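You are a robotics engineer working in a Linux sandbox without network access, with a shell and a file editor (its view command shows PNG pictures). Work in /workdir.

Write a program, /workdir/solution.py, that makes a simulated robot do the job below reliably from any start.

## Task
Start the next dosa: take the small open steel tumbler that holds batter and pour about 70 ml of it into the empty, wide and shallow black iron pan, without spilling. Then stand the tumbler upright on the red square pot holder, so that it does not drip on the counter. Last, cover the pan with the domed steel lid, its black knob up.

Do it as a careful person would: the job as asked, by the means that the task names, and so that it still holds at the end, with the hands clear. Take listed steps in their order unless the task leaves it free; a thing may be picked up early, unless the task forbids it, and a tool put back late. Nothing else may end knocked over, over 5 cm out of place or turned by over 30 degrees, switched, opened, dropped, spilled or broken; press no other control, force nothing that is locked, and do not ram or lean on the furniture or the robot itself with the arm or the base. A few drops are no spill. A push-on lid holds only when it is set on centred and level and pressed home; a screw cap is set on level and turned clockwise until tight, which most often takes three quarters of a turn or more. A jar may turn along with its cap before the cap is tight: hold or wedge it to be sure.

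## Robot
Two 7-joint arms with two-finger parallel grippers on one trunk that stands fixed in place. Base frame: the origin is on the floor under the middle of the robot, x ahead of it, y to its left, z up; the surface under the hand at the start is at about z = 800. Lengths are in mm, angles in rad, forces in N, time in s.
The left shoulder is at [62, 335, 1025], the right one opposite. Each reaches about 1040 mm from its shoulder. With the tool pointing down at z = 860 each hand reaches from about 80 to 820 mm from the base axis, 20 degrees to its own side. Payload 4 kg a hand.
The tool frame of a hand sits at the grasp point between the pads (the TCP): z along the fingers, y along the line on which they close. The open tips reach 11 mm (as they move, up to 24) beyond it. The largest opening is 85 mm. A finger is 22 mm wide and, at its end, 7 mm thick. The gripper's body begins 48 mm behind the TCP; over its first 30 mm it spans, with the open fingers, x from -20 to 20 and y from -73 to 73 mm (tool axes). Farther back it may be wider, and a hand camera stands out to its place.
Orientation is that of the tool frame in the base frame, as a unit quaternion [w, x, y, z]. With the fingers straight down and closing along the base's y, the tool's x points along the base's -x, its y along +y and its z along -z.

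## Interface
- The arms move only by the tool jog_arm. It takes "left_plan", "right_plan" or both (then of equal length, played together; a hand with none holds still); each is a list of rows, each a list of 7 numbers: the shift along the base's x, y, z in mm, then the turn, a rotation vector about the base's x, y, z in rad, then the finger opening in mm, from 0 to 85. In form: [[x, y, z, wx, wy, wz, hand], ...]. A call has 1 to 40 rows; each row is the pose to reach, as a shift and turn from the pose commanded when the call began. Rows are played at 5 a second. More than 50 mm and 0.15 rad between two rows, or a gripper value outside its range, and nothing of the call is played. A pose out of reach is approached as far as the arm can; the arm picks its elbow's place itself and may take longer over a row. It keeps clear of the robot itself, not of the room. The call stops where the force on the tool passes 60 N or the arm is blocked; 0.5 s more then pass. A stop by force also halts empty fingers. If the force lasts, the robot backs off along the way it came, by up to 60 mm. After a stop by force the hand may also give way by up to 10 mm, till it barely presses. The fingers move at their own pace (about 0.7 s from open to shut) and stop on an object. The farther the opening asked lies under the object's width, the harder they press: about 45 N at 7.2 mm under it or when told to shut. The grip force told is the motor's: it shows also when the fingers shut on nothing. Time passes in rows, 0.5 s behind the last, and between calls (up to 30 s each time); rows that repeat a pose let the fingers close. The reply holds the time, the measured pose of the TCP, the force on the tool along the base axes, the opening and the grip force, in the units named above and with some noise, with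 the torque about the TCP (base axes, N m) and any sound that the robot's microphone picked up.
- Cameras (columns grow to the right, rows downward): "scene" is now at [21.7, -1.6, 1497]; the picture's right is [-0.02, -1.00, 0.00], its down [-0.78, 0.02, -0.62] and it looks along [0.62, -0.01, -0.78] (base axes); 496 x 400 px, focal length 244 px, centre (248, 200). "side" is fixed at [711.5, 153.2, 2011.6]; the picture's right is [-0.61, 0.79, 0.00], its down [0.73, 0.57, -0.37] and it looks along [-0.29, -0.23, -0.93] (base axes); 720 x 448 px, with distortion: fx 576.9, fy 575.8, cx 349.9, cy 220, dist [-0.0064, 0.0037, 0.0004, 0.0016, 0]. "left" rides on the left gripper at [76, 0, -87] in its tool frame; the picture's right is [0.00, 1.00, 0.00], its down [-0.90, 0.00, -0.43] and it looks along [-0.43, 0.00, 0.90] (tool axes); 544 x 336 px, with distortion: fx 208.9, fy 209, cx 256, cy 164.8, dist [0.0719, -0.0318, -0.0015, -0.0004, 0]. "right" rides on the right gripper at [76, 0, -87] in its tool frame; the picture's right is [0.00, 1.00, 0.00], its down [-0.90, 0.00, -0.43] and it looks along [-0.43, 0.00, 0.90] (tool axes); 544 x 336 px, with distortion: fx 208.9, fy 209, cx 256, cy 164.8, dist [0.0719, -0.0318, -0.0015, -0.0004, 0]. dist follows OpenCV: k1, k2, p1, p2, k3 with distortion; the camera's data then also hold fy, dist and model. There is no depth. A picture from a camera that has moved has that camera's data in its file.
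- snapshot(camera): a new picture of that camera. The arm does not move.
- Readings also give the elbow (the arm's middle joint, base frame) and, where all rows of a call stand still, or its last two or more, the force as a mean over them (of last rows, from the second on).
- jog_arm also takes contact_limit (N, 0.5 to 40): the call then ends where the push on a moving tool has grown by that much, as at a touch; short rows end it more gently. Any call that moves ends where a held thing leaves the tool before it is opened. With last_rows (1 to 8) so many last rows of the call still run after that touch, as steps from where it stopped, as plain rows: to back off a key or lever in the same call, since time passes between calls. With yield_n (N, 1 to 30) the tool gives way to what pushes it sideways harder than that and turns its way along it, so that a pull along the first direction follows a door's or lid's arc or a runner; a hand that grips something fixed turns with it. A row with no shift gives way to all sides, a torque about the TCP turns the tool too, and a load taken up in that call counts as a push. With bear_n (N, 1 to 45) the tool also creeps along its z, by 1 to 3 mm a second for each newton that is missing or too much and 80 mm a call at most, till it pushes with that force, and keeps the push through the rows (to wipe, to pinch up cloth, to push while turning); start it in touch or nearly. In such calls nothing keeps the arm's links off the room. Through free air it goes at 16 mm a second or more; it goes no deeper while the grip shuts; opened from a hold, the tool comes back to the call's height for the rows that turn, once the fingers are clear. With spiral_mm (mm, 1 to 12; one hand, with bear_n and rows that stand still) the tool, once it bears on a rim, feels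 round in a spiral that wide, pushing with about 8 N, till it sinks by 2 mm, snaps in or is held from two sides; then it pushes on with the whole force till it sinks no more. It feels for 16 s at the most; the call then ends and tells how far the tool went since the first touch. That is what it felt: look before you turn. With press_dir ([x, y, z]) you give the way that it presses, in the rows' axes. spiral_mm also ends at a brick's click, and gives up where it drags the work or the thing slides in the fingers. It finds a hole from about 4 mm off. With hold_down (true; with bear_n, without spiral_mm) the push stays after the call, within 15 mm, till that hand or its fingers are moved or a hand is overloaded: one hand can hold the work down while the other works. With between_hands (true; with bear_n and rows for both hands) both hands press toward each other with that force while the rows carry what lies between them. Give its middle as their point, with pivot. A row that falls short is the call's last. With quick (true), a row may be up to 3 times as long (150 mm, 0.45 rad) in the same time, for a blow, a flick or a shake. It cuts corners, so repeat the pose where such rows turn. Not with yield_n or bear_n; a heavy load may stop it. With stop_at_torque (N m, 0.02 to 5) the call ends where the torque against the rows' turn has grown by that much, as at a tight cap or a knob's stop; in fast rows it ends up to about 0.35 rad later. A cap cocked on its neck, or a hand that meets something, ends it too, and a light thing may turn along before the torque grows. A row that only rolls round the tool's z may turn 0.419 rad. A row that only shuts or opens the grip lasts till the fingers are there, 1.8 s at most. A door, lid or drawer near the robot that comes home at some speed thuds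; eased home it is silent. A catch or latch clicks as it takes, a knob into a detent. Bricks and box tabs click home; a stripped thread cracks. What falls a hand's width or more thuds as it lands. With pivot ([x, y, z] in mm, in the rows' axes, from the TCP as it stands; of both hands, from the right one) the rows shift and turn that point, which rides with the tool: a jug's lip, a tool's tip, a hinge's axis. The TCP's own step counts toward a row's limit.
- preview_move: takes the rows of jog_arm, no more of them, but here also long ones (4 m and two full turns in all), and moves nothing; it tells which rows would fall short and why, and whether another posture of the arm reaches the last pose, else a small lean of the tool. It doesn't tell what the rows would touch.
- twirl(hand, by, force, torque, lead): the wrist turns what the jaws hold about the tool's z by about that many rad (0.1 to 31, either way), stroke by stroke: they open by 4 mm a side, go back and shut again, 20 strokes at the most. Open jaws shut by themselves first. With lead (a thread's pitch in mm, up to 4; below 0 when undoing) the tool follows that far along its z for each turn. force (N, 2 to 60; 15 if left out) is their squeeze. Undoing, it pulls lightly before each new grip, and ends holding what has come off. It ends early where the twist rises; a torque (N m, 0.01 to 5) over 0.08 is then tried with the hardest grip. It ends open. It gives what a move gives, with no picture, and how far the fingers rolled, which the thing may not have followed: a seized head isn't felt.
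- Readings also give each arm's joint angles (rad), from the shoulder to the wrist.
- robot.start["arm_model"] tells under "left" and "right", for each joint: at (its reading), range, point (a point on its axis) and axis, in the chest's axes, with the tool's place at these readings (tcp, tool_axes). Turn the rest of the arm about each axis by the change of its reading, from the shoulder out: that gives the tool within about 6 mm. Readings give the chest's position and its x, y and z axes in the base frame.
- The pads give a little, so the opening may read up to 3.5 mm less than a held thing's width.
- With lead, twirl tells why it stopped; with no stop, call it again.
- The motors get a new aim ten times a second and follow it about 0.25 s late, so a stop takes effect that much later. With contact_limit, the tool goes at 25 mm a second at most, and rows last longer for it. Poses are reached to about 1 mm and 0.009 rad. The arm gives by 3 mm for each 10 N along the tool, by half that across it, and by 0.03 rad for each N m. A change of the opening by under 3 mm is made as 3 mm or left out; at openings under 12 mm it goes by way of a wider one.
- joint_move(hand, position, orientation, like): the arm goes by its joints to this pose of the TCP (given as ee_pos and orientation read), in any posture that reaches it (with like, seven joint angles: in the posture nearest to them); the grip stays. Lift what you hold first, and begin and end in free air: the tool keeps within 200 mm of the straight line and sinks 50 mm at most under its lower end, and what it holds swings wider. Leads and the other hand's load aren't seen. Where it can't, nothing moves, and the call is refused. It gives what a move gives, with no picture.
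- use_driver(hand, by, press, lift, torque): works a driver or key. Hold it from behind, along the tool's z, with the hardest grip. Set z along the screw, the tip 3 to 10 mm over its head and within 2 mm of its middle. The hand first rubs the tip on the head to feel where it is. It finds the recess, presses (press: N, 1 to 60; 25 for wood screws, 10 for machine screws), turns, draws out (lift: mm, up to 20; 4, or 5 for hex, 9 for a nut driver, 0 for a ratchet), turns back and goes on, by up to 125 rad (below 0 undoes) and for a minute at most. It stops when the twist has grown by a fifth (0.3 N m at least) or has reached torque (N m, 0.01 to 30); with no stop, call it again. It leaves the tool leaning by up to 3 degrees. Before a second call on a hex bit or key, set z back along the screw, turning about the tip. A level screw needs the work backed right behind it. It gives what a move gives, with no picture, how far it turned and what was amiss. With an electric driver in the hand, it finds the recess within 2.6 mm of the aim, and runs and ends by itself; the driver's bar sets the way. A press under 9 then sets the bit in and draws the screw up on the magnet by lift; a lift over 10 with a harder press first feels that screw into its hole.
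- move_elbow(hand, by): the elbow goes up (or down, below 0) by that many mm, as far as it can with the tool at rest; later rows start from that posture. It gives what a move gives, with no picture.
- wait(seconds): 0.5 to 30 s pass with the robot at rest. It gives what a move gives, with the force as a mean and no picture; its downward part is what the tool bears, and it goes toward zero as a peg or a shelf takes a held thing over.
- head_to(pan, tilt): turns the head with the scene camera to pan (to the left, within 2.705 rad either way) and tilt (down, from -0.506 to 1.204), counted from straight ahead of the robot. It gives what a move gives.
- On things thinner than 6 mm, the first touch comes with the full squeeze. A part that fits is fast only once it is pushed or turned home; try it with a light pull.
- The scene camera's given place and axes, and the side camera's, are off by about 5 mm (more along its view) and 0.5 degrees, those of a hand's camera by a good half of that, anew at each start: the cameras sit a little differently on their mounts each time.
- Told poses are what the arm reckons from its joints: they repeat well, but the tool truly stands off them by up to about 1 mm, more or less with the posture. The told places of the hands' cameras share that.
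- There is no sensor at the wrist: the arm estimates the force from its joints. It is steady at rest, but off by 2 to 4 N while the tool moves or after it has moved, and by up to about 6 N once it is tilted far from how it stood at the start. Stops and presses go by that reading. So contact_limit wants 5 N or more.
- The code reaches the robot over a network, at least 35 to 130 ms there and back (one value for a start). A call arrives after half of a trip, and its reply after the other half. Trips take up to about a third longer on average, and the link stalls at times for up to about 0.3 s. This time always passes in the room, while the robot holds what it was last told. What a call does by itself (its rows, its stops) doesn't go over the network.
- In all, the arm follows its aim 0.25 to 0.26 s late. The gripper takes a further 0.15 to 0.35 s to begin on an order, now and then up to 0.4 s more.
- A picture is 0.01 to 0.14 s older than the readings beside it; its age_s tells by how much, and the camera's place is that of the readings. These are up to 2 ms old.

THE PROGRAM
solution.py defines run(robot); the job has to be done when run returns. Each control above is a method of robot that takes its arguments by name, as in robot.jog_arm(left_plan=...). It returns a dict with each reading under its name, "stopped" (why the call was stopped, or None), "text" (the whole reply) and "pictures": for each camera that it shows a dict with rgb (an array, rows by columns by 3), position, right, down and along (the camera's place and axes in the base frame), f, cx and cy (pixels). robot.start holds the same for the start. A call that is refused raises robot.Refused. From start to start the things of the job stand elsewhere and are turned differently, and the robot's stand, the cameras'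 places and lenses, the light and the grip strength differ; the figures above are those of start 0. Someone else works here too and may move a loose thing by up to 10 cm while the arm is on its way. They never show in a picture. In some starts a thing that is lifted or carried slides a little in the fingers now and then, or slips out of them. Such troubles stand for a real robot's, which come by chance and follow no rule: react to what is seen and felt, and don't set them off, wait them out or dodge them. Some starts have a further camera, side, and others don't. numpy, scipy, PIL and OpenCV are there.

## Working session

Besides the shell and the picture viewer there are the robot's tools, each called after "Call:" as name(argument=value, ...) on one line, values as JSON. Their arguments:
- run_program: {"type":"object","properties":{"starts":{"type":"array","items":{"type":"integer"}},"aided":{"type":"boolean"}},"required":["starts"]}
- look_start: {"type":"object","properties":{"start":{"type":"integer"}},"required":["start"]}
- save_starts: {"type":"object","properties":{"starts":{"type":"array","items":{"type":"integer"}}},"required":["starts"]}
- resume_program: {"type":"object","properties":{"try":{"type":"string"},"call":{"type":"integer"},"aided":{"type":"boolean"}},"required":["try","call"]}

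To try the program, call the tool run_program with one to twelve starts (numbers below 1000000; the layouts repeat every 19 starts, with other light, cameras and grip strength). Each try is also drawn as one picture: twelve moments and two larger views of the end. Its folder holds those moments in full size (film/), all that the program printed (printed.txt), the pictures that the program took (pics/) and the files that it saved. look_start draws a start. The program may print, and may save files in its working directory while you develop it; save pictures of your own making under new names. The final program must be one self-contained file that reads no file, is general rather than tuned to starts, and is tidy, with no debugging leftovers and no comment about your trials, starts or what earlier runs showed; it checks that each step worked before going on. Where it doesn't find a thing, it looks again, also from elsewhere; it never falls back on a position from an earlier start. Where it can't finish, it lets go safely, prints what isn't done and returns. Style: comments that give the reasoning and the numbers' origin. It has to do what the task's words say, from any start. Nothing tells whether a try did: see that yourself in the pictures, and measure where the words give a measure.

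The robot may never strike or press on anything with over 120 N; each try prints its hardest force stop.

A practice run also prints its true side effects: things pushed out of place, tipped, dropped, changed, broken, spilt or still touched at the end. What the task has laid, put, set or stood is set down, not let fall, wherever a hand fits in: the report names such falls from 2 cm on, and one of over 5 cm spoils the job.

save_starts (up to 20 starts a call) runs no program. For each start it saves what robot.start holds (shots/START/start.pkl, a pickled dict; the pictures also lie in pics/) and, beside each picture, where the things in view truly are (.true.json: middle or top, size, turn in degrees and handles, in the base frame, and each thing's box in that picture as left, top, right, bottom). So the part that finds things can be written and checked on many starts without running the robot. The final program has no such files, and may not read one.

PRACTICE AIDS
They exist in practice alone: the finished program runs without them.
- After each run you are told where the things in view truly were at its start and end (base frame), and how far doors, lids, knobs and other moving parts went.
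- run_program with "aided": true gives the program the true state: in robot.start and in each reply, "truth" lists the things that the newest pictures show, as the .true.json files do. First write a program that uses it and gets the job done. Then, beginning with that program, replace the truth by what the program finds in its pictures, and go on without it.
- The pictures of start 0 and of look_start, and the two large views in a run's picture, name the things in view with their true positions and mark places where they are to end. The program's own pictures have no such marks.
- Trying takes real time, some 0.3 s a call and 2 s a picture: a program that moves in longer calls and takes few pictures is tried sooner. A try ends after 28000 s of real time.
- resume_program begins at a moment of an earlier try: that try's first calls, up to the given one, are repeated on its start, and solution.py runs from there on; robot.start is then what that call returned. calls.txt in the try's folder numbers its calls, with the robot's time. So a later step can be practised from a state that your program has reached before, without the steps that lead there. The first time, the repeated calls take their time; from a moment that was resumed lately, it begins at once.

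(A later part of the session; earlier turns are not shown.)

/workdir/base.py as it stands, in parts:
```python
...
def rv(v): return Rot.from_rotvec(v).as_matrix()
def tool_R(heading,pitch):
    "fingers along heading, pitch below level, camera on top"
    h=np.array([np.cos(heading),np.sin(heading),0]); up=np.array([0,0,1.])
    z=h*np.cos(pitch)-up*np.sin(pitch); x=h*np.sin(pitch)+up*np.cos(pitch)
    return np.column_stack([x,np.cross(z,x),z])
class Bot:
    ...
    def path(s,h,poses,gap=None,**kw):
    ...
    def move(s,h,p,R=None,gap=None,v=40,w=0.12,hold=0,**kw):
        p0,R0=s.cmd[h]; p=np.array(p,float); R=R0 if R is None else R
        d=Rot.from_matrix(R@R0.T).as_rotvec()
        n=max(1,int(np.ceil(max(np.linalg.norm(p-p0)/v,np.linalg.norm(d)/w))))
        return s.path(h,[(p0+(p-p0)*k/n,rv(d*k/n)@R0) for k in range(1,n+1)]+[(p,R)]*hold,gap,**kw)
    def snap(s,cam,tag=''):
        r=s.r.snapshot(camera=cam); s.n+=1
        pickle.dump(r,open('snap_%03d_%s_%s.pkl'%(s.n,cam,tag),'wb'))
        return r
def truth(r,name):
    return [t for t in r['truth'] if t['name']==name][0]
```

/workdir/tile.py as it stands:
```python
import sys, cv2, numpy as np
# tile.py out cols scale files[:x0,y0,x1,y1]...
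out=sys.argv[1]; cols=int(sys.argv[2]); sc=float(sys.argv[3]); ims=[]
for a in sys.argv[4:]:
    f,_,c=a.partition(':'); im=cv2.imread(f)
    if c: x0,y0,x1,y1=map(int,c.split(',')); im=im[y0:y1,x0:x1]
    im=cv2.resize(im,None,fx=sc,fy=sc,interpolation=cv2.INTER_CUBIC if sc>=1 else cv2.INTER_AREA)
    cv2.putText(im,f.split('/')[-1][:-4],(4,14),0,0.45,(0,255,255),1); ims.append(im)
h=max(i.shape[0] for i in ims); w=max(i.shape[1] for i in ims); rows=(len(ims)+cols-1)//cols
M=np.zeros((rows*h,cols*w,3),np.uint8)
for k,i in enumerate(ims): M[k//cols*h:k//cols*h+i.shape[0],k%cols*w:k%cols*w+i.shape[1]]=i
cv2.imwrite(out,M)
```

View /workdir/viz/a.png

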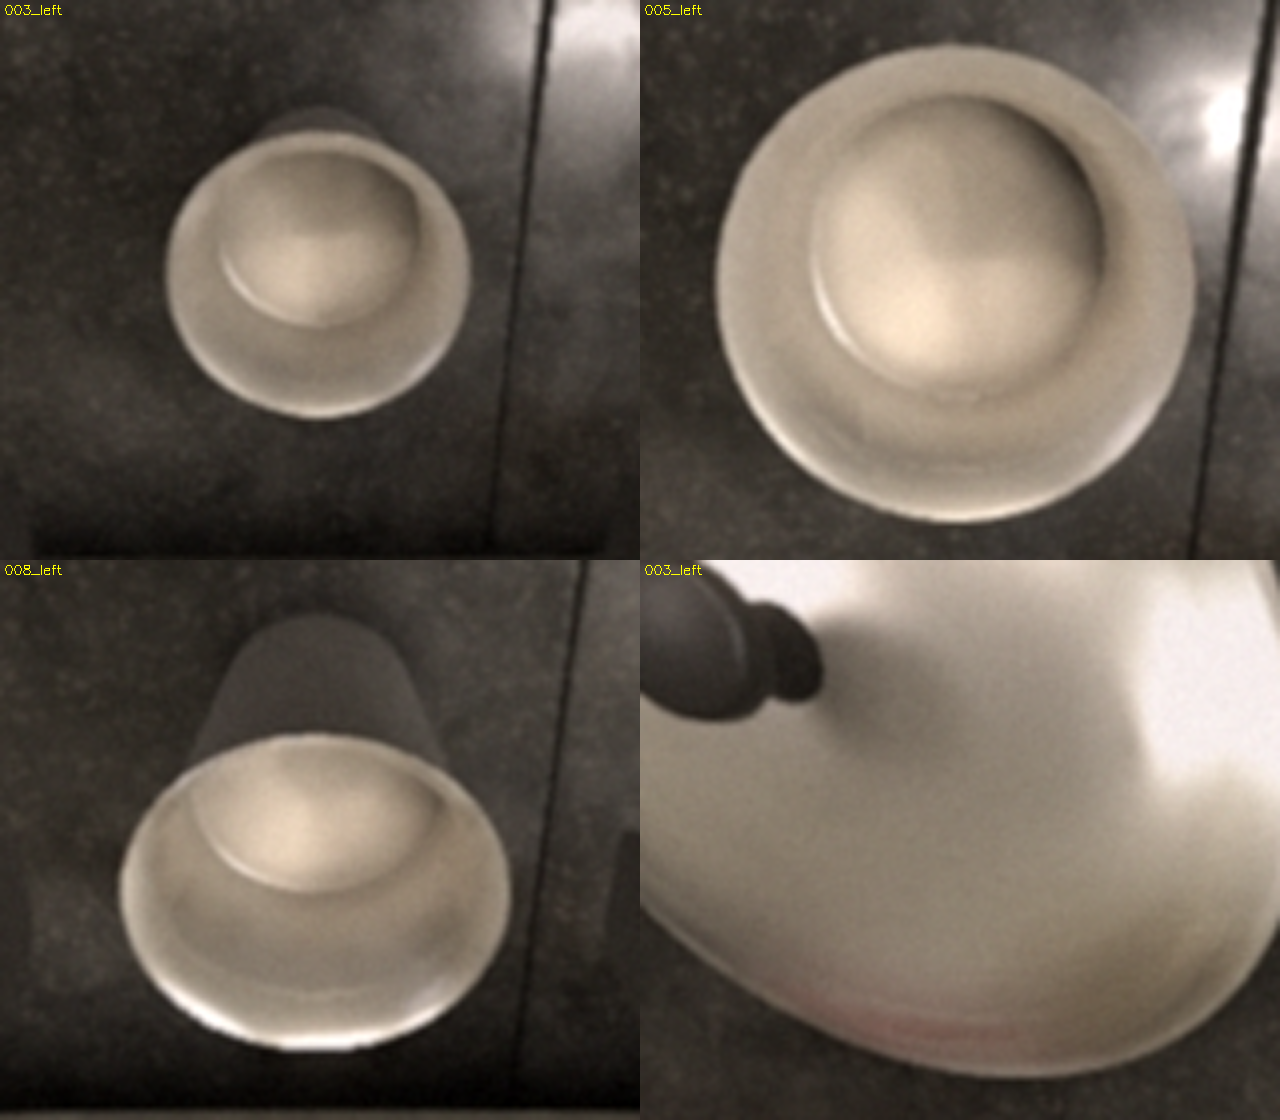

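```bash
cd /workdir; cat > kin.py <<'E'
import numpy as np, pickle
from base import *
class Arm:
    def __init__(s,start,h):
        m=start['arm_model'][h]; s.at=np.array(m['at']); s.rng=np.array(m['range']); s.pt=np.array(m['point']); s.ax=np.array(m['axis']); s.ax/=np.linalg.norm(s.ax,axis=1)[:,None]
        s.tcp=np.array(m['tcp']); s.R0=np.array(m['tool_axes']).T; s.c=np.array(start['chest position'])
    def fk(s,q):
        R=np.eye(3); t=np.zeros(3); P=[];A=[]
        for i in range(7):
            P.append(R@s.pt[i]+t+s.c); A.append(R@s.ax[i])
            Ri=rv(s.ax[i]*(q[i]-s.at[i])); t=t+R@(s.pt[i]-Ri@s.pt[i]); R=R@Ri
        return R@s.tcp+t+s.c,R@s.R0,np.array(P),np.array(A)
    def ik(s,p,R,q,it=100,up=True):
        q=np.array(q,float)
        for _ in range(it):
            pp,RR,P,A=s.fk(q)
            e=np.r_[(p-pp)/300,Rot.from_matrix(R@RR.T).as_rotvec()]
            J=np.vstack([np.cross(A,pp-P).T/300,A.T])
            Ji=J.T@np.linalg.inv(J@J.T+1e-3*np.eye(6))
            g=np.zeros(7)
            if up: g[:3]=np.cross(A[:3],P[3]-P[:3])[:,2]/400*0.3
            mid=s.rng.mean(1); half=np.diff(s.rng).ravel()/2; u=(q-mid)/half
            g-=np.sign(u)*np.clip(np.abs(u)-0.85,0,1)*3
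            d=Ji@e+(np.eye(7)-np.linalg.pinv(J)@J)@g*(_<it-10)
            d*=min(1,0.3/max(1e-9,np.abs(d).max()))
            q=np.clip(q+d,s.rng[:,0],s.rng[:,1])
        pp,RR,P,A=s.fk(q)
        return q,np.linalg.norm(p-pp),np.linalg.norm(Rot.from_matrix(R@RR.T).as_rotvec()),P
if __name__=='__main__':
    np.set_printoptions(precision=2,suppress=True,linewidth=200)
    st=pickle.load(open('shots/0/start.pkl','rb'))
    L=Arm(st,'left'); Rr=Arm(st,'right')
    print(L.fk([0.546, 0.52, -0.293, 1.337, 0.15, 1.309, 2.302])[:2])
    for name,A,pts in (('left',L,[(237,169,875),(255,182,875),(236,47,875),(323,-60,875),(486,77,875),(294,296,890),(396,472,890),(463,373,890),(352,203,890)]),('right',Rr,[(299,-358,855),(322,-83,855),(400,-253,855),(779,-129,1000),(829,-29,1000)])):
      for p in pts:
        for pitch in (40,):
          out=[]
          for hd in range(-150,151,30):
            q0=np.array([0.4,0.3,-0.2,1.5,0,1.2,-0.5]) if name=='left' else np.array([0.5,0.3,0,1.5,0,1.2,-0.5])
            q,e,ea,P=A.ik(np.array(p,float),tool_R(np.radians(hd),np.radians(pitch)),q0,60)
            m=np.min(np.minimum(q-A.rng[:,0],A.rng[:,1]-q))
            out.append('%d:%s'%(hd,'%.2f'%m if e<2 and ea<.02 else ' -- '))
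          print(name,p,pitch,' '.join(out))
E
python3 kin.py
```

```text
(array([ 437.23,   -3.  , 1000.05]), array([[-1.,  0., -0.],
       [ 0.,  1.,  0.],
       [ 0.,  0., -1.]]))
left (237, 169, 875) 40 -150:0.40 -120:0.20 -90: --  -60: --  -30: --  0: --  30:0.12 60:0.41 90:0.40 120:0.37 150:0.33
left (255, 182, 875) 40 -150:0.40 -120:0.26 -90: --  -60: --  -30: --  0: --  30:0.07 60:0.38 90:0.40 120:0.37 150:0.33
left (236, 47, 875) 40 -150:0.42 -120:0.22 -90: --  -60: --  -30: --  0:0.15 30:0.43 60:0.42 90:0.39 120:0.26 150:0.18
left (323, -60, 875) 40 -150:0.61 -120:0.58 -90:0.23 -60: --  -30:0.14 0:0.48 30:0.60 60:0.39 90:0.06 120: --  150: -- 
left (486, 77, 875) 40 -150:0.29 -120:0.66 -90:0.61 -60:0.25 -30:0.06 0:0.25 30:0.59 60:0.66 90:0.29 120: --  150: -- 
left (294, 296, 890) 40 -150:0.38 -120:0.40 -90:0.24 -60: --  -30: --  0: --  30: --  60:0.08 90:0.38 120:0.40 150:0.37
left (396, 472, 890) 40 -150:0.18 -120:0.37 -90:0.43 -60:0.44 -30:0.18 0: --  30: --  60: --  90:0.35 120:0.45 150:0.43
left (463, 373, 890) 40 -150:0.17 -120:0.40 -90:0.48 -60:0.45 -30:0.05 0: --  30: --  60:0.28 90:0.52 120:0.47 150:0.26
left (352, 203, 890) 40 -150:0.41 -120:0.42 -90:0.25 -60: --  -30: --  0: --  30:0.06 60:0.43 90:0.43 120:0.40 150:0.29
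right (299, -358, 855) 40 -150:0.39 -120:0.40 -90:0.23 -60: --  -30: --  0: --  30: --  60:0.08 90:0.38 120:0.39 150:0.36
right (322, -83, 855) 40 -150:0.18 -120:0.31 -90:0.41 -60:0.43 -30:0.40 0: --  30: --  60: --  90:0.00 120:0.41 150:0.42
right (400, -253, 855) 40 -150:0.34 -120:0.41 -90:0.43 -60:0.37 -30: --  0: --  30: --  60: --  90:0.40 120:0.42 150:0.39
right (779, -129, 1000) 40 -150: --  -120: --  -90: --  -60: --  -30:1.07 0:1.06 30:1.06 60:1.08 90: --  120: --  150: -- 
right (829, -29, 1000) 40 -150: --  -120: --  -90: --  -60: --  -30:0.32 0:1.03 30:1.12 60:0.75 90: --  120: --  150: -- 
```

```bash
cd /workdir; cat >> base.py <<'E'
class Cam:
    def __init__(s,p):
        s.rgb=p['rgb']; s.pos=np.array(p['position'],float); s.R=np.array([p['right'],p['down'],p['along']],float)
        s.K=np.array([[p['f'],0,p['cx']],[0,p.get('fy',p['f']),p['cy']],[0,0,1.]]); s.dist=np.array(p.get('dist',np.zeros(5)),float)
    def project(s,P):
        c=(np.asarray(P,float)-s.pos)@s.R.T; x=c[...,0]/c[...,2]; y=c[...,1]/c[...,2]; r2=x*x+y*y
        k1,k2,p1,p2,k3=s.dist; g=1+r2*(k1+r2*(k2+r2*k3))
        return np.stack([s.K[0,0]*(x*g+2*p1*x*y+p2*(r2+2*x*x))+s.K[0,2],s.K[1,1]*(y*g+p1*(r2+2*y*y)+2*p2*x*y)+s.K[1,2]],-1)
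    def ray(s,uv):
        n=cv2.undistortPoints(np.asarray(uv,float).reshape(-1,1,2),s.K,s.dist).reshape(-1,2)
        return np.c_[n,np.ones(len(n))]@s.R
    def onz(s,uv,z):
        d=s.ray(uv); return s.pos+d*((z-s.pos[2])/d[:,2])[:,None]
def load(f):
    r=pickle.load(open(f,'rb')); return Cam(list(r['pictures'].values())[0])
def circle(c,r,n=120):
    a=np.linspace(0,2*np.pi,n,endpoint=False); return np.array(c)+r*np.c_[np.cos(a),np.sin(a),0*a]
E
cat > t1.py <<'E'
from base import *
ims=[]
for f,box in (('snap_001_left_a',(175,80)),('snap_002_left_b',(175,50)),('snap_003_left_c',(175,130))):
    c=load(f'runs/002_start0/{f}.pkl'); S=4
    im=cv2.resize(c.rgb[box[1]:box[1]+140,box[0]:box[0]+160,::-1],None,fx=S,fy=S,interpolation=cv2.INTER_CUBIC)
    for z,r,col in ((896,37,(0,0,255)),(800,28,(0,255,0)),(845,31,(255,0,0))):
        for u in c.project(circle([438,-3,z],r,60)): cv2.circle(im,tuple(np.round((u-box+0.5)*S-0.5).astype(int)),1,col,-1)
    ims.append(im)
cv2.imwrite('viz/a.png',np.hstack(ims))
E
python3 t1.py
cat > probe2.py <<'E'
def run(robot):
    b=Bot(robot); rad=np.radians
    T=np.array(truth(robot.start,'steel tumbler')['centre']); L=np.array(truth(robot.start,'steel pan lid')['centre']); P=np.array(truth(robot.start,'iron dosa pan')['centre'])
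    b.move('left',[400,330,1200],tool_R(rad(-100),rad(90)))
    b.move('left',[450,330,1200],tool_R(rad(-40),rad(60)))
    hd=rad(75); h=np.array([np.cos(hd),np.sin(hd),0])
    b.move('right',[T[0],T[1],1100],tool_R(hd,rad(90)))
    b.move('right',[T[0],T[1],960],tool_R(hd,rad(60))); b.snap('right','top')
    b.move('right',[T[0],T[1],915],tool_R(hd,rad(60))); b.snap('right','top')
    G=np.array([T[0],T[1],868.])-3*h
    R=tool_R(hd,rad(25))
    b.move('right',G-90*h+[0,0,70],R); b.snap('right','side')
    b.move('right',G-110*h+[0,0,-10],tool_R(hd,rad(20))); b.snap('right','side')
    b.move('right',G-65*R[:,2],R); b.snap('right','side')
    b.move('right',G,R,v=10); b.snap('right','around')
    b.move('right',G,R,gap=60,hold=5); b.snap('right','held')
    print(b.last['right_grip_force'])
    b.move('right',G+[0,0,30],v=10); b.snap('right','lift')
    b.move('right',G+[0,0,190],v=20); b.snap('right','lift')
    for i in range(3):
        r=robot.wait(seconds=10); print(r['right_contact_force'],r['right_ft_torque'])
    b.move('left',[P[0]-120,P[1]+190,1120],tool_R(rad(-50),rad(30))); b.snap('left','pan'); b.snap('scene')
E
cat base.py probe2.py > solution.py
```

```text
(no output)
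```

View /workdir/viz/a.png

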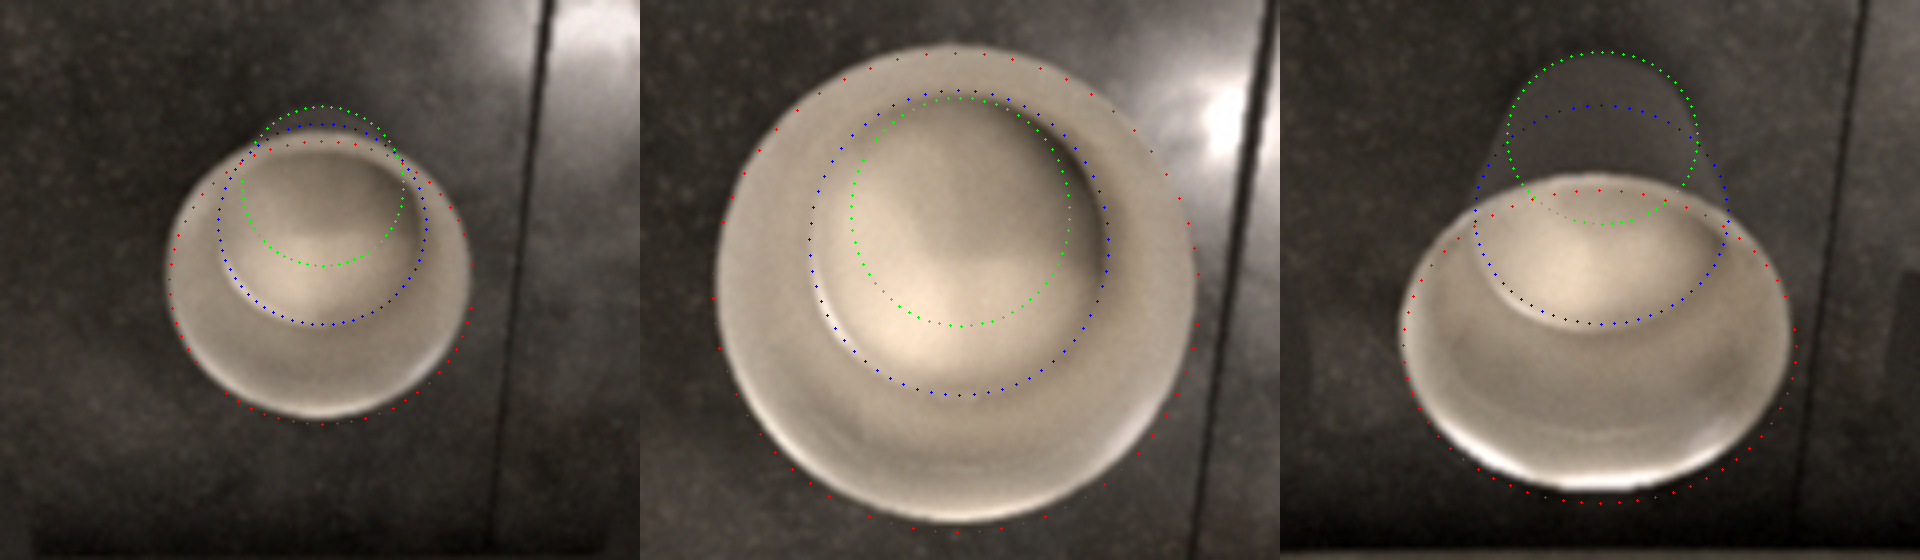

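Call:
run_program(starts=[0], aided=true)

```text
start 0: the program ran to its end; ended at 58 s after 27 calls; force stops 0; side effects: tumbler is still touched; picture: runs/003_start0/film.png
truly, at the start (base frame, mm): steel tumbler middle [438.0, -3.0, 848.0], turned 107.0 degrees; iron dosa pan middle [779.0, -79.0, 954.0], turned -101.0 degrees; pot holder middle [386.0, 297.0, 806.0], turned 159.0 degrees; steel pan lid middle [327.0, -220.0, 832.0], turned 88.0 degrees; dinner plate middle [650.0, 128.0, 922.0], turned -90.0 degrees; ragi dosa middle [651.0, 131.0, 916.0], its own corners [[620.0, 221.0, 917.0], [557.0, 120.0, 911.0], [661.0, 37.0, 914.0], [745.0, 132.0, 916.0]], 100% lying open; right burner knob middle [588.0, -75.0, 881.0], turned to 0.0 degrees (shut 0.0, open 170.0)
truly, at the end (base frame, mm): steel tumbler middle [437.0, -4.0, 1038.0], turned 107.0 degrees; iron dosa pan middle [779.0, -79.0, 954.0], turned -101.0 degrees; pot holder middle [386.0, 297.0, 806.0], turned 159.0 degrees; steel pan lid middle [327.0, -220.0, 832.0], turned 88.0 degrees; dinner plate middle [650.0, 128.0, 922.0], turned -90.0 degrees; ragi dosa middle [651.0, 131.0, 916.0], its own corners [[620.0, 221.0, 917.0], [557.0, 120.0, 911.0], [661.0, 37.0, 914.0], [745.0, 132.0, 916.0]], 100% lying open; right burner knob middle [588.0, -75.0, 881.0], turned to 0.0 degrees (shut 0.0, open 170.0); square trivet middle [841.0, 160.0, 945.0], turned -94.0 degrees; tall pan support middle [852.0, 157.0, 927.0], turned -47.0 degrees; burner head middle [852.0, 157.0, 913.0], turned -90.0 degrees; drip tray middle [852.0, 157.0, 905.0], turned -70.0 degrees; low pan support middle [778.0, -74.0, 925.0], turned -45.0 degrees; drip tray middle [778.0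, -74.0, 905.0], turned -70.0 degrees; low pan support middle [778.0, 387.0, 925.0], turned -43.0 degrees; burner head middle [778.0, 387.0, 913.0], turned -90.0 degrees; left burner knob middle [588.0, 383.0, 881.0], turned to 0.0 degrees (shut 0.0, open 170.0)
truly, parts that move: right burner knob turns from 0 (shut) to 170 (open) degrees: 0 at the start, 0 to 0 on the way, 0 at the end; left burner knob turns from 0 (shut) to 170 (open) degrees: 0 at the start, 0 to 0 on the way, 0 at the end; middle burner knob turns from 0 (shut) to 170 (open) degrees: 0 at the start, 0 to 0 on the way, 0 at the end
t 3.0 left err 1.0 0.002 None [0.068, 0.075, 0.08, 1.286, -0.003, 1.78, 1.756] [93.0, 333.1, 1443.8] 85.1 [-1.2, 1.4, 0.0]
t 5.5 left err 0.6 0.006 None [-0.108, -0.065, 0.23, 1.56, -0.44, 1.382, 1.059] [34.0, 333.0, 1445.0] 85.1 [-1.2, 0.3, -0.2]
t 9.3 right err 0.4 0.005 None [0.789, 0.459, 0.145, 1.089, -0.065, 1.602, 0.648] [195.9, -201.1, 1402.0] 85.1 [-0.9, 0.0, 0.9]
t 10.9 right err 0.4 0.005 None [0.422, 0.332, -0.079, 1.906, -0.613, 0.628, 1.271] [187.0, -278.9, 1423.0] 85.1 [0.9, -1.6, 0.1]
t 11.9 right err 0.6 0.003 None [0.37, 0.414, -0.147, 1.97, -0.703, 0.497, 1.398] [219.0, -274.0, 1410.0] 85.1 [0.0, -0.2, 1.2]
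t 14.1 right err 1.2 0.004 None [-0.942, 1.22, -1.4, 2.368, -1.005, -0.091, 2.416] [282.0, -654.0, 1176.0] 85.1 [-1.1, 0.9, 2.2]
t 15.3 right err 1.0 0.007 None [-1.021, 1.573, -1.222, 2.368, -0.737, -0.126, 2.545] [272.1, -694.0, 1030.0] 85.1 [0.8, -1.7, 1.7]
t 16.3 right err 0.6 0.004 None [-0.822, 1.461, -1.422, 2.354, -0.897, -0.326, 2.426] [336.0, -643.1, 1077.1] 85.1 [-1.6, -2.3, 2.1]
t 18.3 right err 0.8 0.005 None [-0.639, 1.62, -1.447, 2.288, -0.759, -0.497, 2.36] [390.9, -589.9, 1009.9] 85.1 [0.6, -2.3, 1.8]
t 20.8 right err 0.8 0.005 None [-0.641, 1.62, -1.447, 2.288, -0.761, -0.497, 2.36] [390.9, -589.9, 1009.9] 65.4 [0.9, -2.5, 2.1]
26.5
t 22.0 right err 0.6 0.002 None [-0.639, 1.532, -1.497, 2.293, -0.84, -0.483, 2.339] [391.0, -590.0, 1046.9] 65.4 [-1.2, -3.9, -0.2]
t 24.4 right err 0.5 0.005 None [-0.747, 1.03, -1.688, 2.164, -1.766, -0.241, 2.793] [314.1, -582.0, 1247.0] 65.4 [0.0, -1.7, 0.0]
[-0.7, -1.3, -0.7] [-0.06, -0.05, -0.05]
[-0.7, -1.4, -0.6] [-0.04, -0.03, -0.02]
[-0.7, -1.4, -0.7] [-0.02, -0.05, -0.03]
t 58.3 left err 0.8 0.006 None [0.009, 0.356, -0.031, 1.689, -1.281, 0.721, 1.71] [206.3, 334.0, 1419.1] 85.1 [-1.5, -0.6, 0.5]
```

```bash
cd /workdir; P=runs/003_start0/pics; python3 tile.py viz/a.png 3 1 $(ls $P/*.png | grep -v 000_)
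```

```text
(no output)
```

View /workdir/viz/a.png

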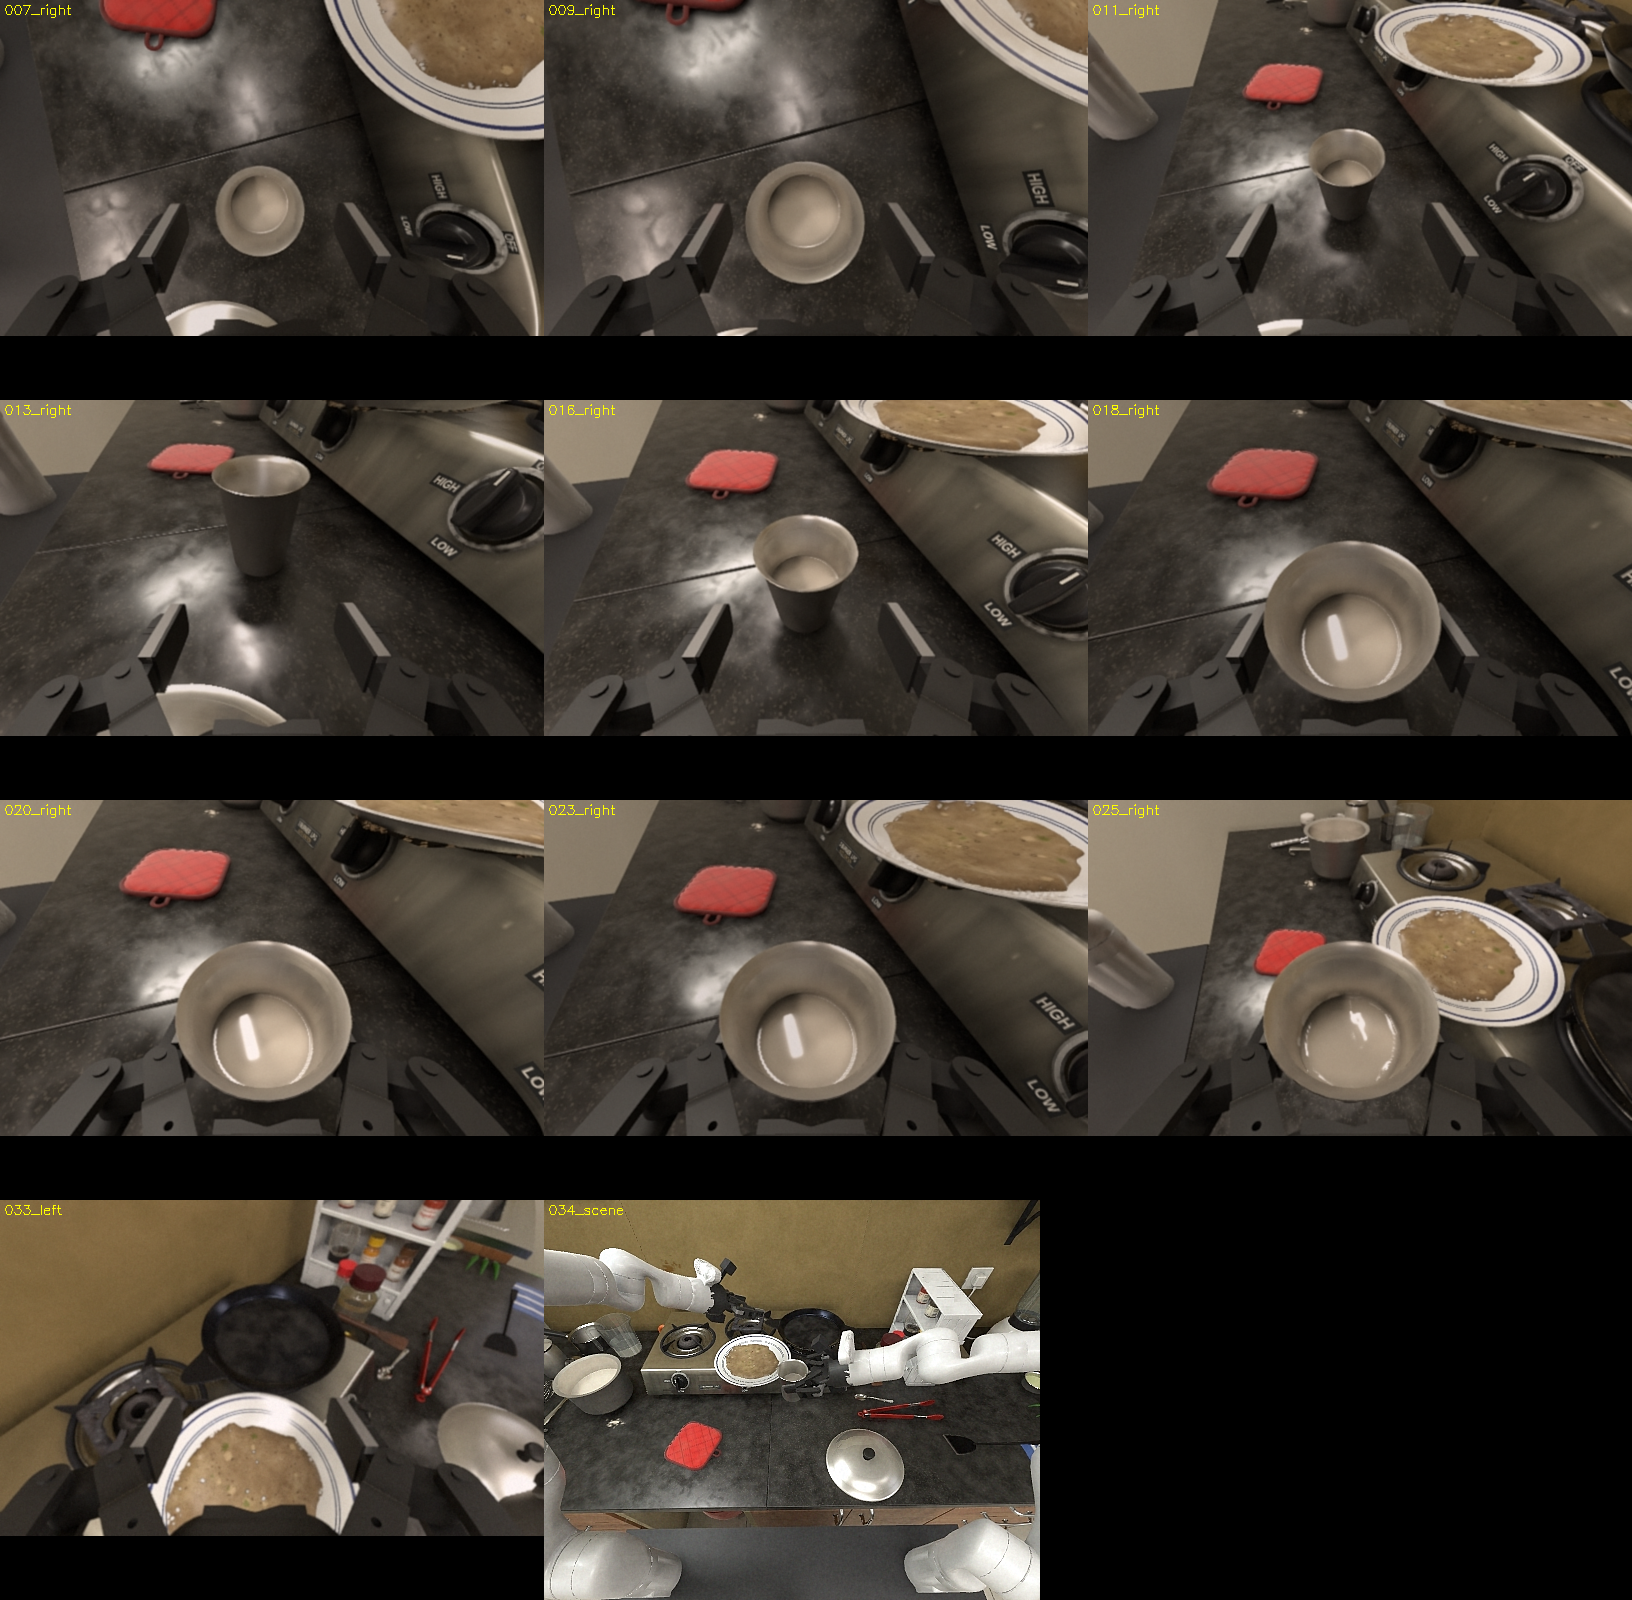

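```bash
cd /workdir; cat > probe3.py <<'E'
def run(robot):
    b=Bot(robot); rad=np.radians; b.gap['right']=60
    P=np.array([779,-79,954.])
    hd=rad(15); h=np.array([np.cos(hd),np.sin(hd),0]); R=tool_R(hd,rad(25))
    d=np.array([np.cos(hd+rad(60)),np.sin(hd+rad(60)),0]); ax=np.cross([0,0,1],d)
    lip=3*h+[0,0,28]+37*d   # lip from TCP, upright
    def pose(t):
        Q=rv(ax*t)
        foot=Q@(-9*d+[0,0,-96])
        z=975-min(foot[2],-30)
        Lp=np.array([P[0],P[1],z])-10*d
        return Lp-Q@lip,Q@R
    b.move('left',[P[0]-60,P[1]+230,1130],tool_R(rad(-60),rad(25)))
    b.move('right',*pose(0),v=20,w=0.06)
    def weigh():
        r=robot.wait(seconds=20); print('W',r['right_contact_force'],r['right_ft_torque'])
    def tilt(a,c,step):
        n=int(np.ceil(abs(c-a)/step)); b.path('right',[pose(rad(t)) for t in np.linspace(a,c,n+1)[1:]])
    weigh(); b.snap('right','up'); b.snap('left','up')
    for t in (50,56,60,64,68,72,76):
        tilt(0,t-6,4); tilt(t-6,t,1)
        b.snap('right','t%d'%t); b.snap('left','t%d'%t)
        robot.wait(seconds=8)
        b.snap('right','w%d'%t); b.snap('left','w%d'%t)
        tilt(t,0,4); weigh()
        b.snap('right','u%d'%t); b.snap('left','u%d'%t)
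        print([t for t in b.last['truth'] if 'tumbler' in t['name'] or 'pan' in t['name']][:2])
E
cat base.py probe3.py > solution.py; tail -3 runs/003_start0/calls.txt
```

```text
25 58.3 s jog_arm
26 58.4 s snapshot
27 58.5 s snapshot
```

Call:
resume_program(try="runs/003_start0", call=25, aided=true)

```text
start 0: the program ran to its end; ended at 355 s after 82 calls; force stops 0; side effects: tumbler is still touched; picture: runs/004_start0/film.png
truly, at the start (base frame, mm): steel tumbler middle [438.0, -3.0, 848.0], turned 107.0 degrees; iron dosa pan middle [779.0, -79.0, 954.0], turned -101.0 degrees; pot holder middle [386.0, 297.0, 806.0], turned 159.0 degrees; steel pan lid middle [327.0, -220.0, 832.0], turned 88.0 degrees; dinner plate middle [650.0, 128.0, 922.0], turned -90.0 degrees; ragi dosa middle [651.0, 131.0, 916.0], its own corners [[620.0, 221.0, 917.0], [557.0, 120.0, 911.0], [661.0, 37.0, 914.0], [745.0, 132.0, 916.0]], 100% lying open; right burner knob middle [588.0, -75.0, 881.0], turned to 0.0 degrees (shut 0.0, open 170.0)
truly, at the end (base frame, mm): steel tumbler middle [767.0, -125.0, 1023.0], turned 46.0 degrees; iron dosa pan middle [779.0, -79.0, 954.0], turned -101.0 degrees; pot holder middle [386.0, 297.0, 806.0], turned 159.0 degrees; steel pan lid middle [327.0, -220.0, 832.0], turned 88.0 degrees; low pan support middle [778.0, -74.0, 925.0], turned -45.0 degrees; drip tray middle [778.0, -74.0, 905.0], turned -70.0 degrees; square trivet middle [841.0, 160.0, 945.0], turned -94.0 degrees; dinner plate middle [650.0, 128.0, 922.0], turned -90.0 degrees; ragi dosa middle [651.0, 131.0, 916.0], its own corners [[620.0, 221.0, 917.0], [557.0, 120.0, 911.0], [661.0, 37.0, 914.0], [745.0, 132.0, 916.0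]], 100% lying open; right burner knob middle [588.0, -75.0, 881.0], turned to 0.0 degrees (shut 0.0, open 170.0); tall pan support middle [852.0, 157.0, 927.0], turned -47.0 degrees; wooden spatula middle [686.0, -294.0, 869.0], turned -178.0 degrees; burner head middle [852.0, 157.0, 913.0], turned -90.0 degrees; lid middle [721.0, -363.0, 940.0], turned -72.0 degrees; drip tray middle [852.0, 157.0, 905.0], turned -70.0 degrees; steel oil bowl middle [688.0, -266.0, 831.0], turned -90.0 degrees
truly, parts that move: right burner knob turns from 0 (shut) to 170 (open) degrees: 0 at the start, 0 to 0 on the way, 0 at the end; left burner knob turns from 0 (shut) to 170 (open) degrees: 0 at the start, 0 to 0 on the way, 0 at the end
-2.3, 1.9] [-0.06, 0.66, 0.23]
[{'name': 'steel tumbler', 'centre': [766.0, -125.0, 1024.0], 'size': [75.0, 73.0, 96.0], 'yaw': 46.0, 'tilt': 1, 'foot_top_z': [975.0, 1072.0]}, {'name': 'iron dosa pan', 'centre': [779.0, -79.0, 954.0], 'size': [351.0, 251.0, 26.0], 'yaw': -101.0, 'tilt': 0, 'foot_top_z': [941.0, 967.0]}]
t 240.2 right err 0.4 0.003 None [0.14, 0.948, -1.005, 1.197, -1.426, -1.426, 2.705] [396.9, -290.9, 1274.9] 65.4 [0.7, 2.0, -2.0]
t 242.0 right err 0.6 0.005 None [0.202, 0.976, -0.958, 1.133, -1.421, -1.484, 2.793] [400.0, -268.0, 1265.0] 65.4 [-0.7, 0.2, -0.4]
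t 254.8 right err 0.6 0.004 None [-0.407, 1.004, -1.339, 1.728, -0.89, -0.866, 1.571] [379.1, -479.0, 1256.0] 65.4 [0.9, -1.1, 1.1]
W [0.9, -0.8, 1.2] [0.08, 0.45, 0.09]
[{'name': 'steel tumbler', 'centre': [766.0, -125.0, 1024.0], 'size': [75.0, 73.0, 96.0], 'yaw': 46.0, 'tilt': 1, 'foot_top_z': [976.0, 1072.0]}, {'name': 'iron dosa pan', 'centre': [779.0, -79.0, 954.0], 'size': [351.0, 251.0, 26.0], 'yaw': -101.0, 'tilt': 0, 'foot_top_z': [941.0, 967.0]}]
t 279.4 right err 0.6 0.007 None [0.192, 0.951, -0.935, 1.164, -1.445, -1.443, 2.751] [395.0, -273.2, 1273.0] 65.4 [0.6, -0.2, 0.6]
t 281.2 right err 1.0 0.007 None [0.255, 0.976, -0.894, 1.086, -1.443, -1.501, 2.857] [397.0, -251.0, 1264.9] 65.4 [-0.4, 0.3, 0.1]
t 294.2 right err 0.4 0.008 None [-0.396, 0.969, -1.293, 1.724, -0.902, -0.831, 1.543] [373.1, -472.0, 1268.0] 65.4 [0.1, -1.1, 3.0]
W [0.2, -1.3, 3.1] [-0.02, 0.6, 0.1]
[{'name': 'steel tumbler', 'centre': [767.0, -125.0, 1024.0], 'size': [75.0, 73.0, 96.0], 'yaw': 46.0, 'tilt': 1, 'foot_top_z': [975.0, 1073.0]}, {'name': 'iron dosa pan', 'centre': [779.0, -79.0, 954.0], 'size': [351.0, 251.0, 26.0], 'yaw': -101.0, 'tilt': 0, 'foot_top_z': [941.0, 967.0]}]
t 319.1 right err 0.8 0.006 None [0.239, 0.963, -0.89, 1.114, -1.456, -1.473, 2.817] [395.1, -256.8, 1269.0] 65.4 [0.7, 0.8, -0.9]
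t 320.9 right err 0.6 0.005 None [0.3, 0.99, -0.848, 1.033, -1.45, -1.531, 2.925] [396.1, -234.0, 1260.0] 65.4 [-1.4, 1.2, -0.2]
t 334.1 right err 0.2 0.009 None [-0.386, 0.944, -1.255, 1.728, -0.899, -0.808, 1.511] [369.1, -465.9, 1276.9] 65.4 [-1.3, -1.2, 1.8]
W [-0.8, -1.4, 1.7] [-0.03, 0.6, 0.06]
[{'name': 'steel tumbler', 'centre': [767.0, -125.0, 1023.0], 'size': [75.0, 73.0, 96.0], 'yaw': 46.0, 'tilt': 1, 'foot_top_z': [974.0, 1072.0]}, {'name': 'iron dosa pan', 'centre': [779.0, -79.0, 954.0], 'size': [351.0, 251.0, 26.0], 'yaw': -101.0, 'tilt': 0, 'foot_top_z': [941.0, 967.0]}]
```

```bash
cd /workdir; grep '^W' runs/004_start0/printed.txt; cat > tilep.py <<'E'
import sys, cv2, numpy as np, pickle, glob
# tilep.py out cols scale crop globs
out=sys.argv[1]; cols=int(sys.argv[2]); sc=float(sys.argv[3]); c=sys.argv[4]; ims=[]
for f in sys.argv[5:]:
    r=pickle.load(open(f,'rb')); im=list(r['pictures'].values())[0]['rgb'][:,:,::-1].copy()
    if c!='-': x0,y0,x1,y1=map(int,c.split(',')); im=im[y0:y1,x0:x1]
    im=cv2.resize(im,None,fx=sc,fy=sc,interpolation=cv2.INTER_CUBIC if sc>=1 else cv2.INTER_AREA)
    cv2.putText(im,f.split('/')[-1][5:-4],(4,14),0,0.45,(0,255,255),1); ims.append(im)
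h=max(i.shape[0] for i in ims); w=max(i.shape[1] for i in ims); rows=(len(ims)+cols-1)//cols
M=np.zeros((rows*h,cols*w,3),np.uint8)
for k,i in enumerate(ims): M[k//cols*h:k//cols*h+i.shape[0],k%cols*w:k%cols*w+i.shape[1]]=i
cv2.imwrite(out,M)
E
R=runs/004_start0; python3 tilep.py viz/a.png 6 1.0 90,110,370,336 $R/snap*right_[twu][0-9]*; python3 tilep.py viz/b.png 6 1.2 150,60,370,230 $R/snap*left_[twu][0-9]*
```

```text
W [0.6, 0.7, -0.6] [-0.18, 0.37, -0.07]
W [0.7, -3.0, 0.5] [0.18, 0.45, 0.44]
W [0.5, -0.7, -0.6] [0.13, 0.27, 0.08]
W [-1.3, -0.1, 0.2] [-0.05, 0.19, -0.01]
W [-0.2, -2.3, 1.9] [-0.06, 0.66, 0.23]
W [0.9, -0.8, 1.2] [0.08, 0.45, 0.09]
W [0.2, -1.3, 3.1] [-0.02, 0.6, 0.1]
W [-0.8, -1.4, 1.7] [-0.03, 0.6, 0.06]
```

View /workdir/viz/a.png

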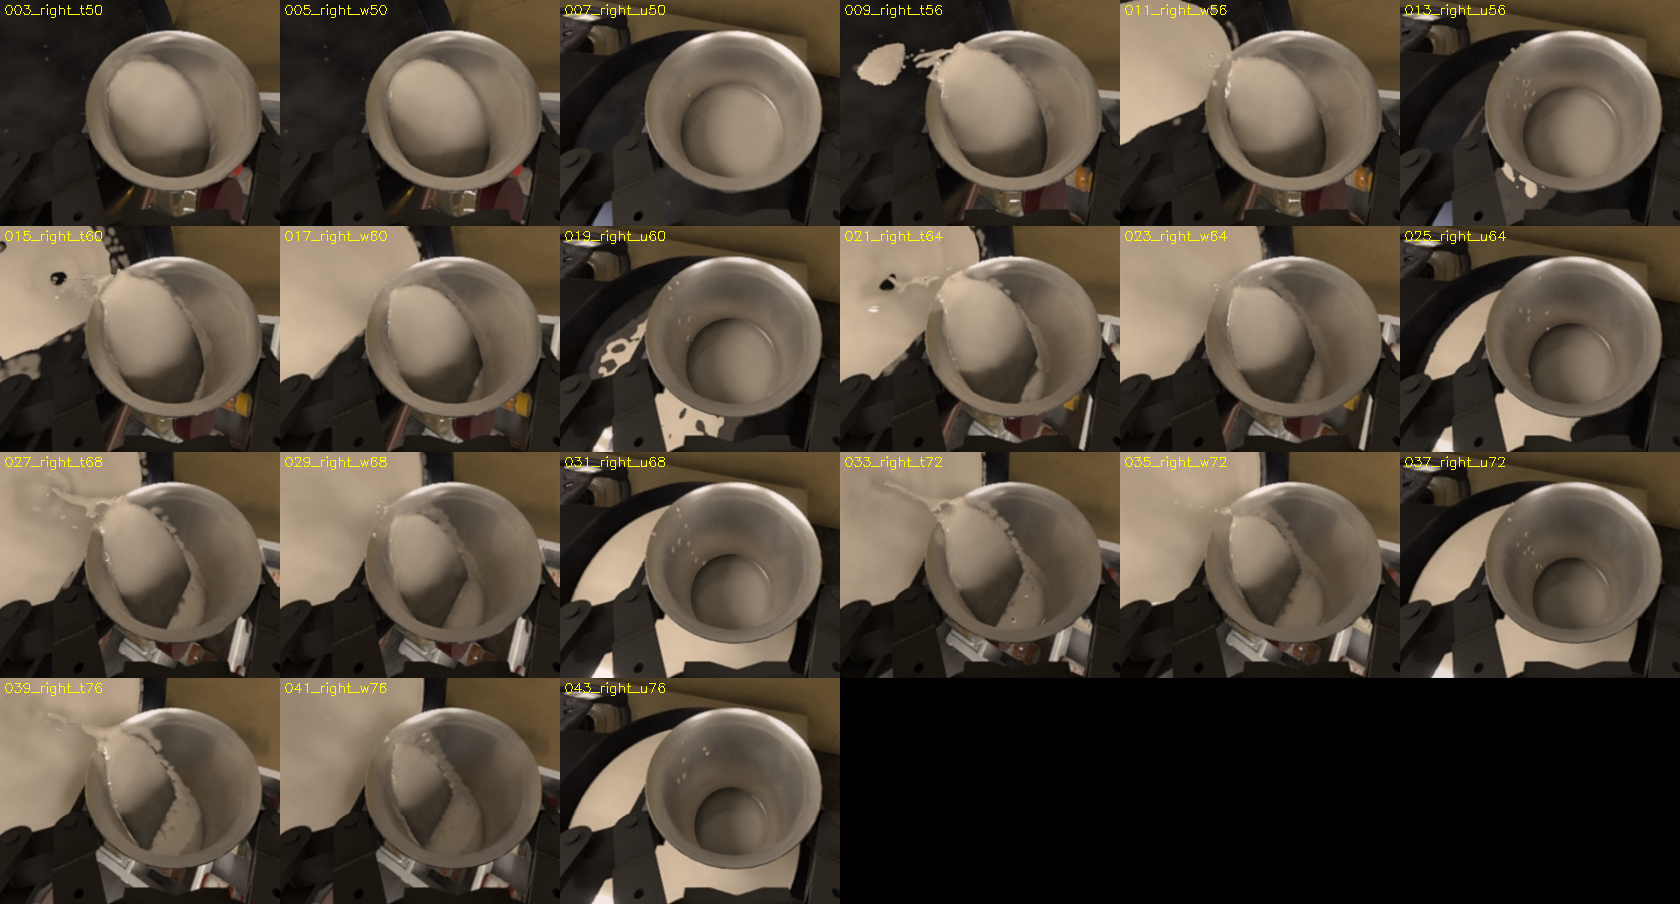

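View /workdir/viz/b.png

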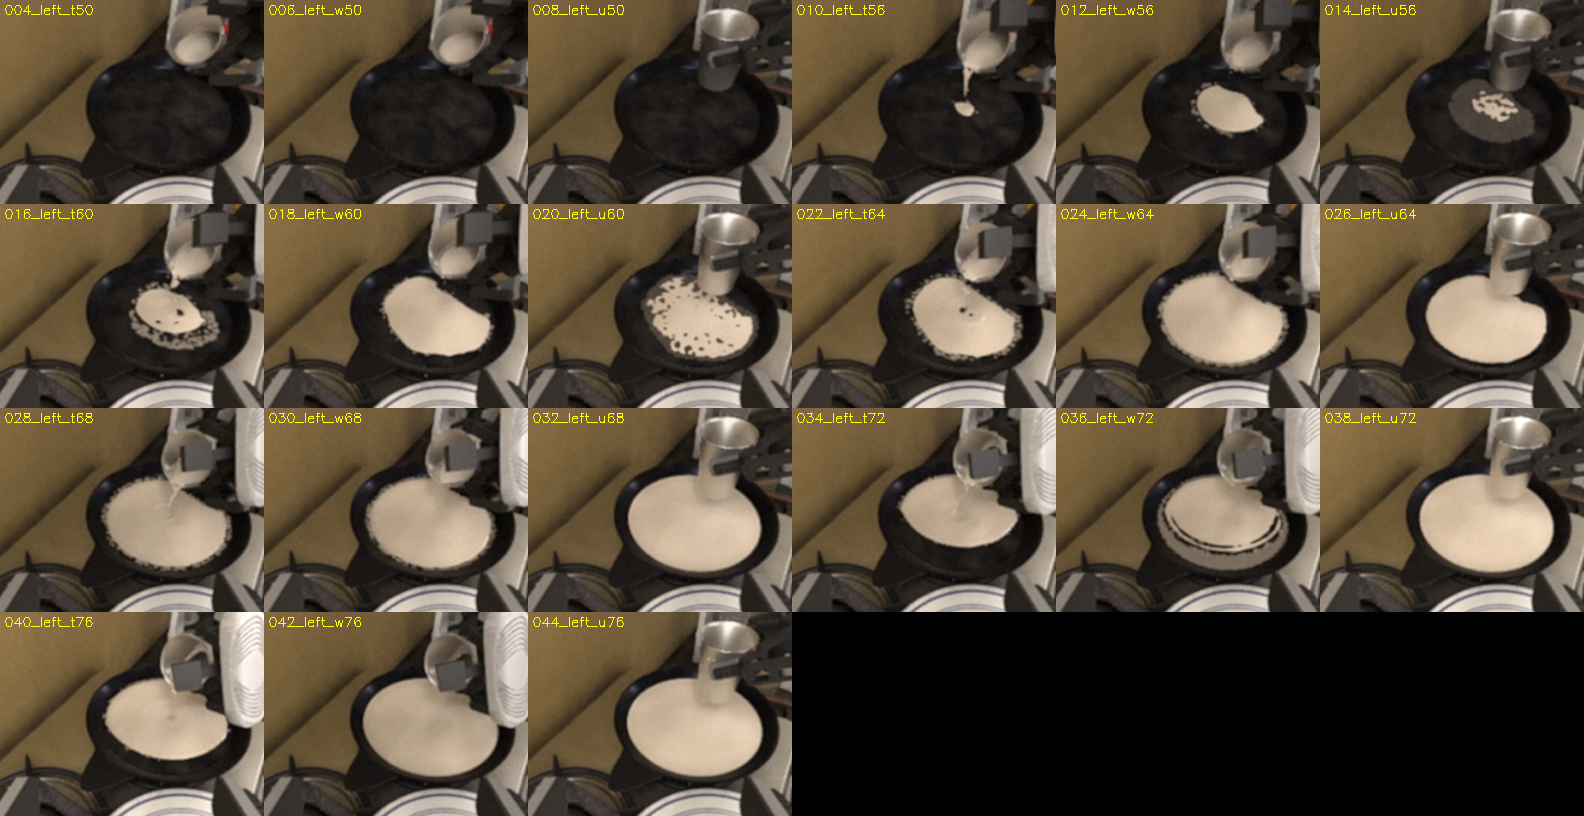

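```bash
cd /workdir; R=runs/004_start0; python3 tilep.py viz/a.png 3 3 170,135,360,310 $R/snap*right_u[p]* $R/snap*right_u{56,64,72,76}* runs/003_start0/snap_007*
```

```text
(no output)
```

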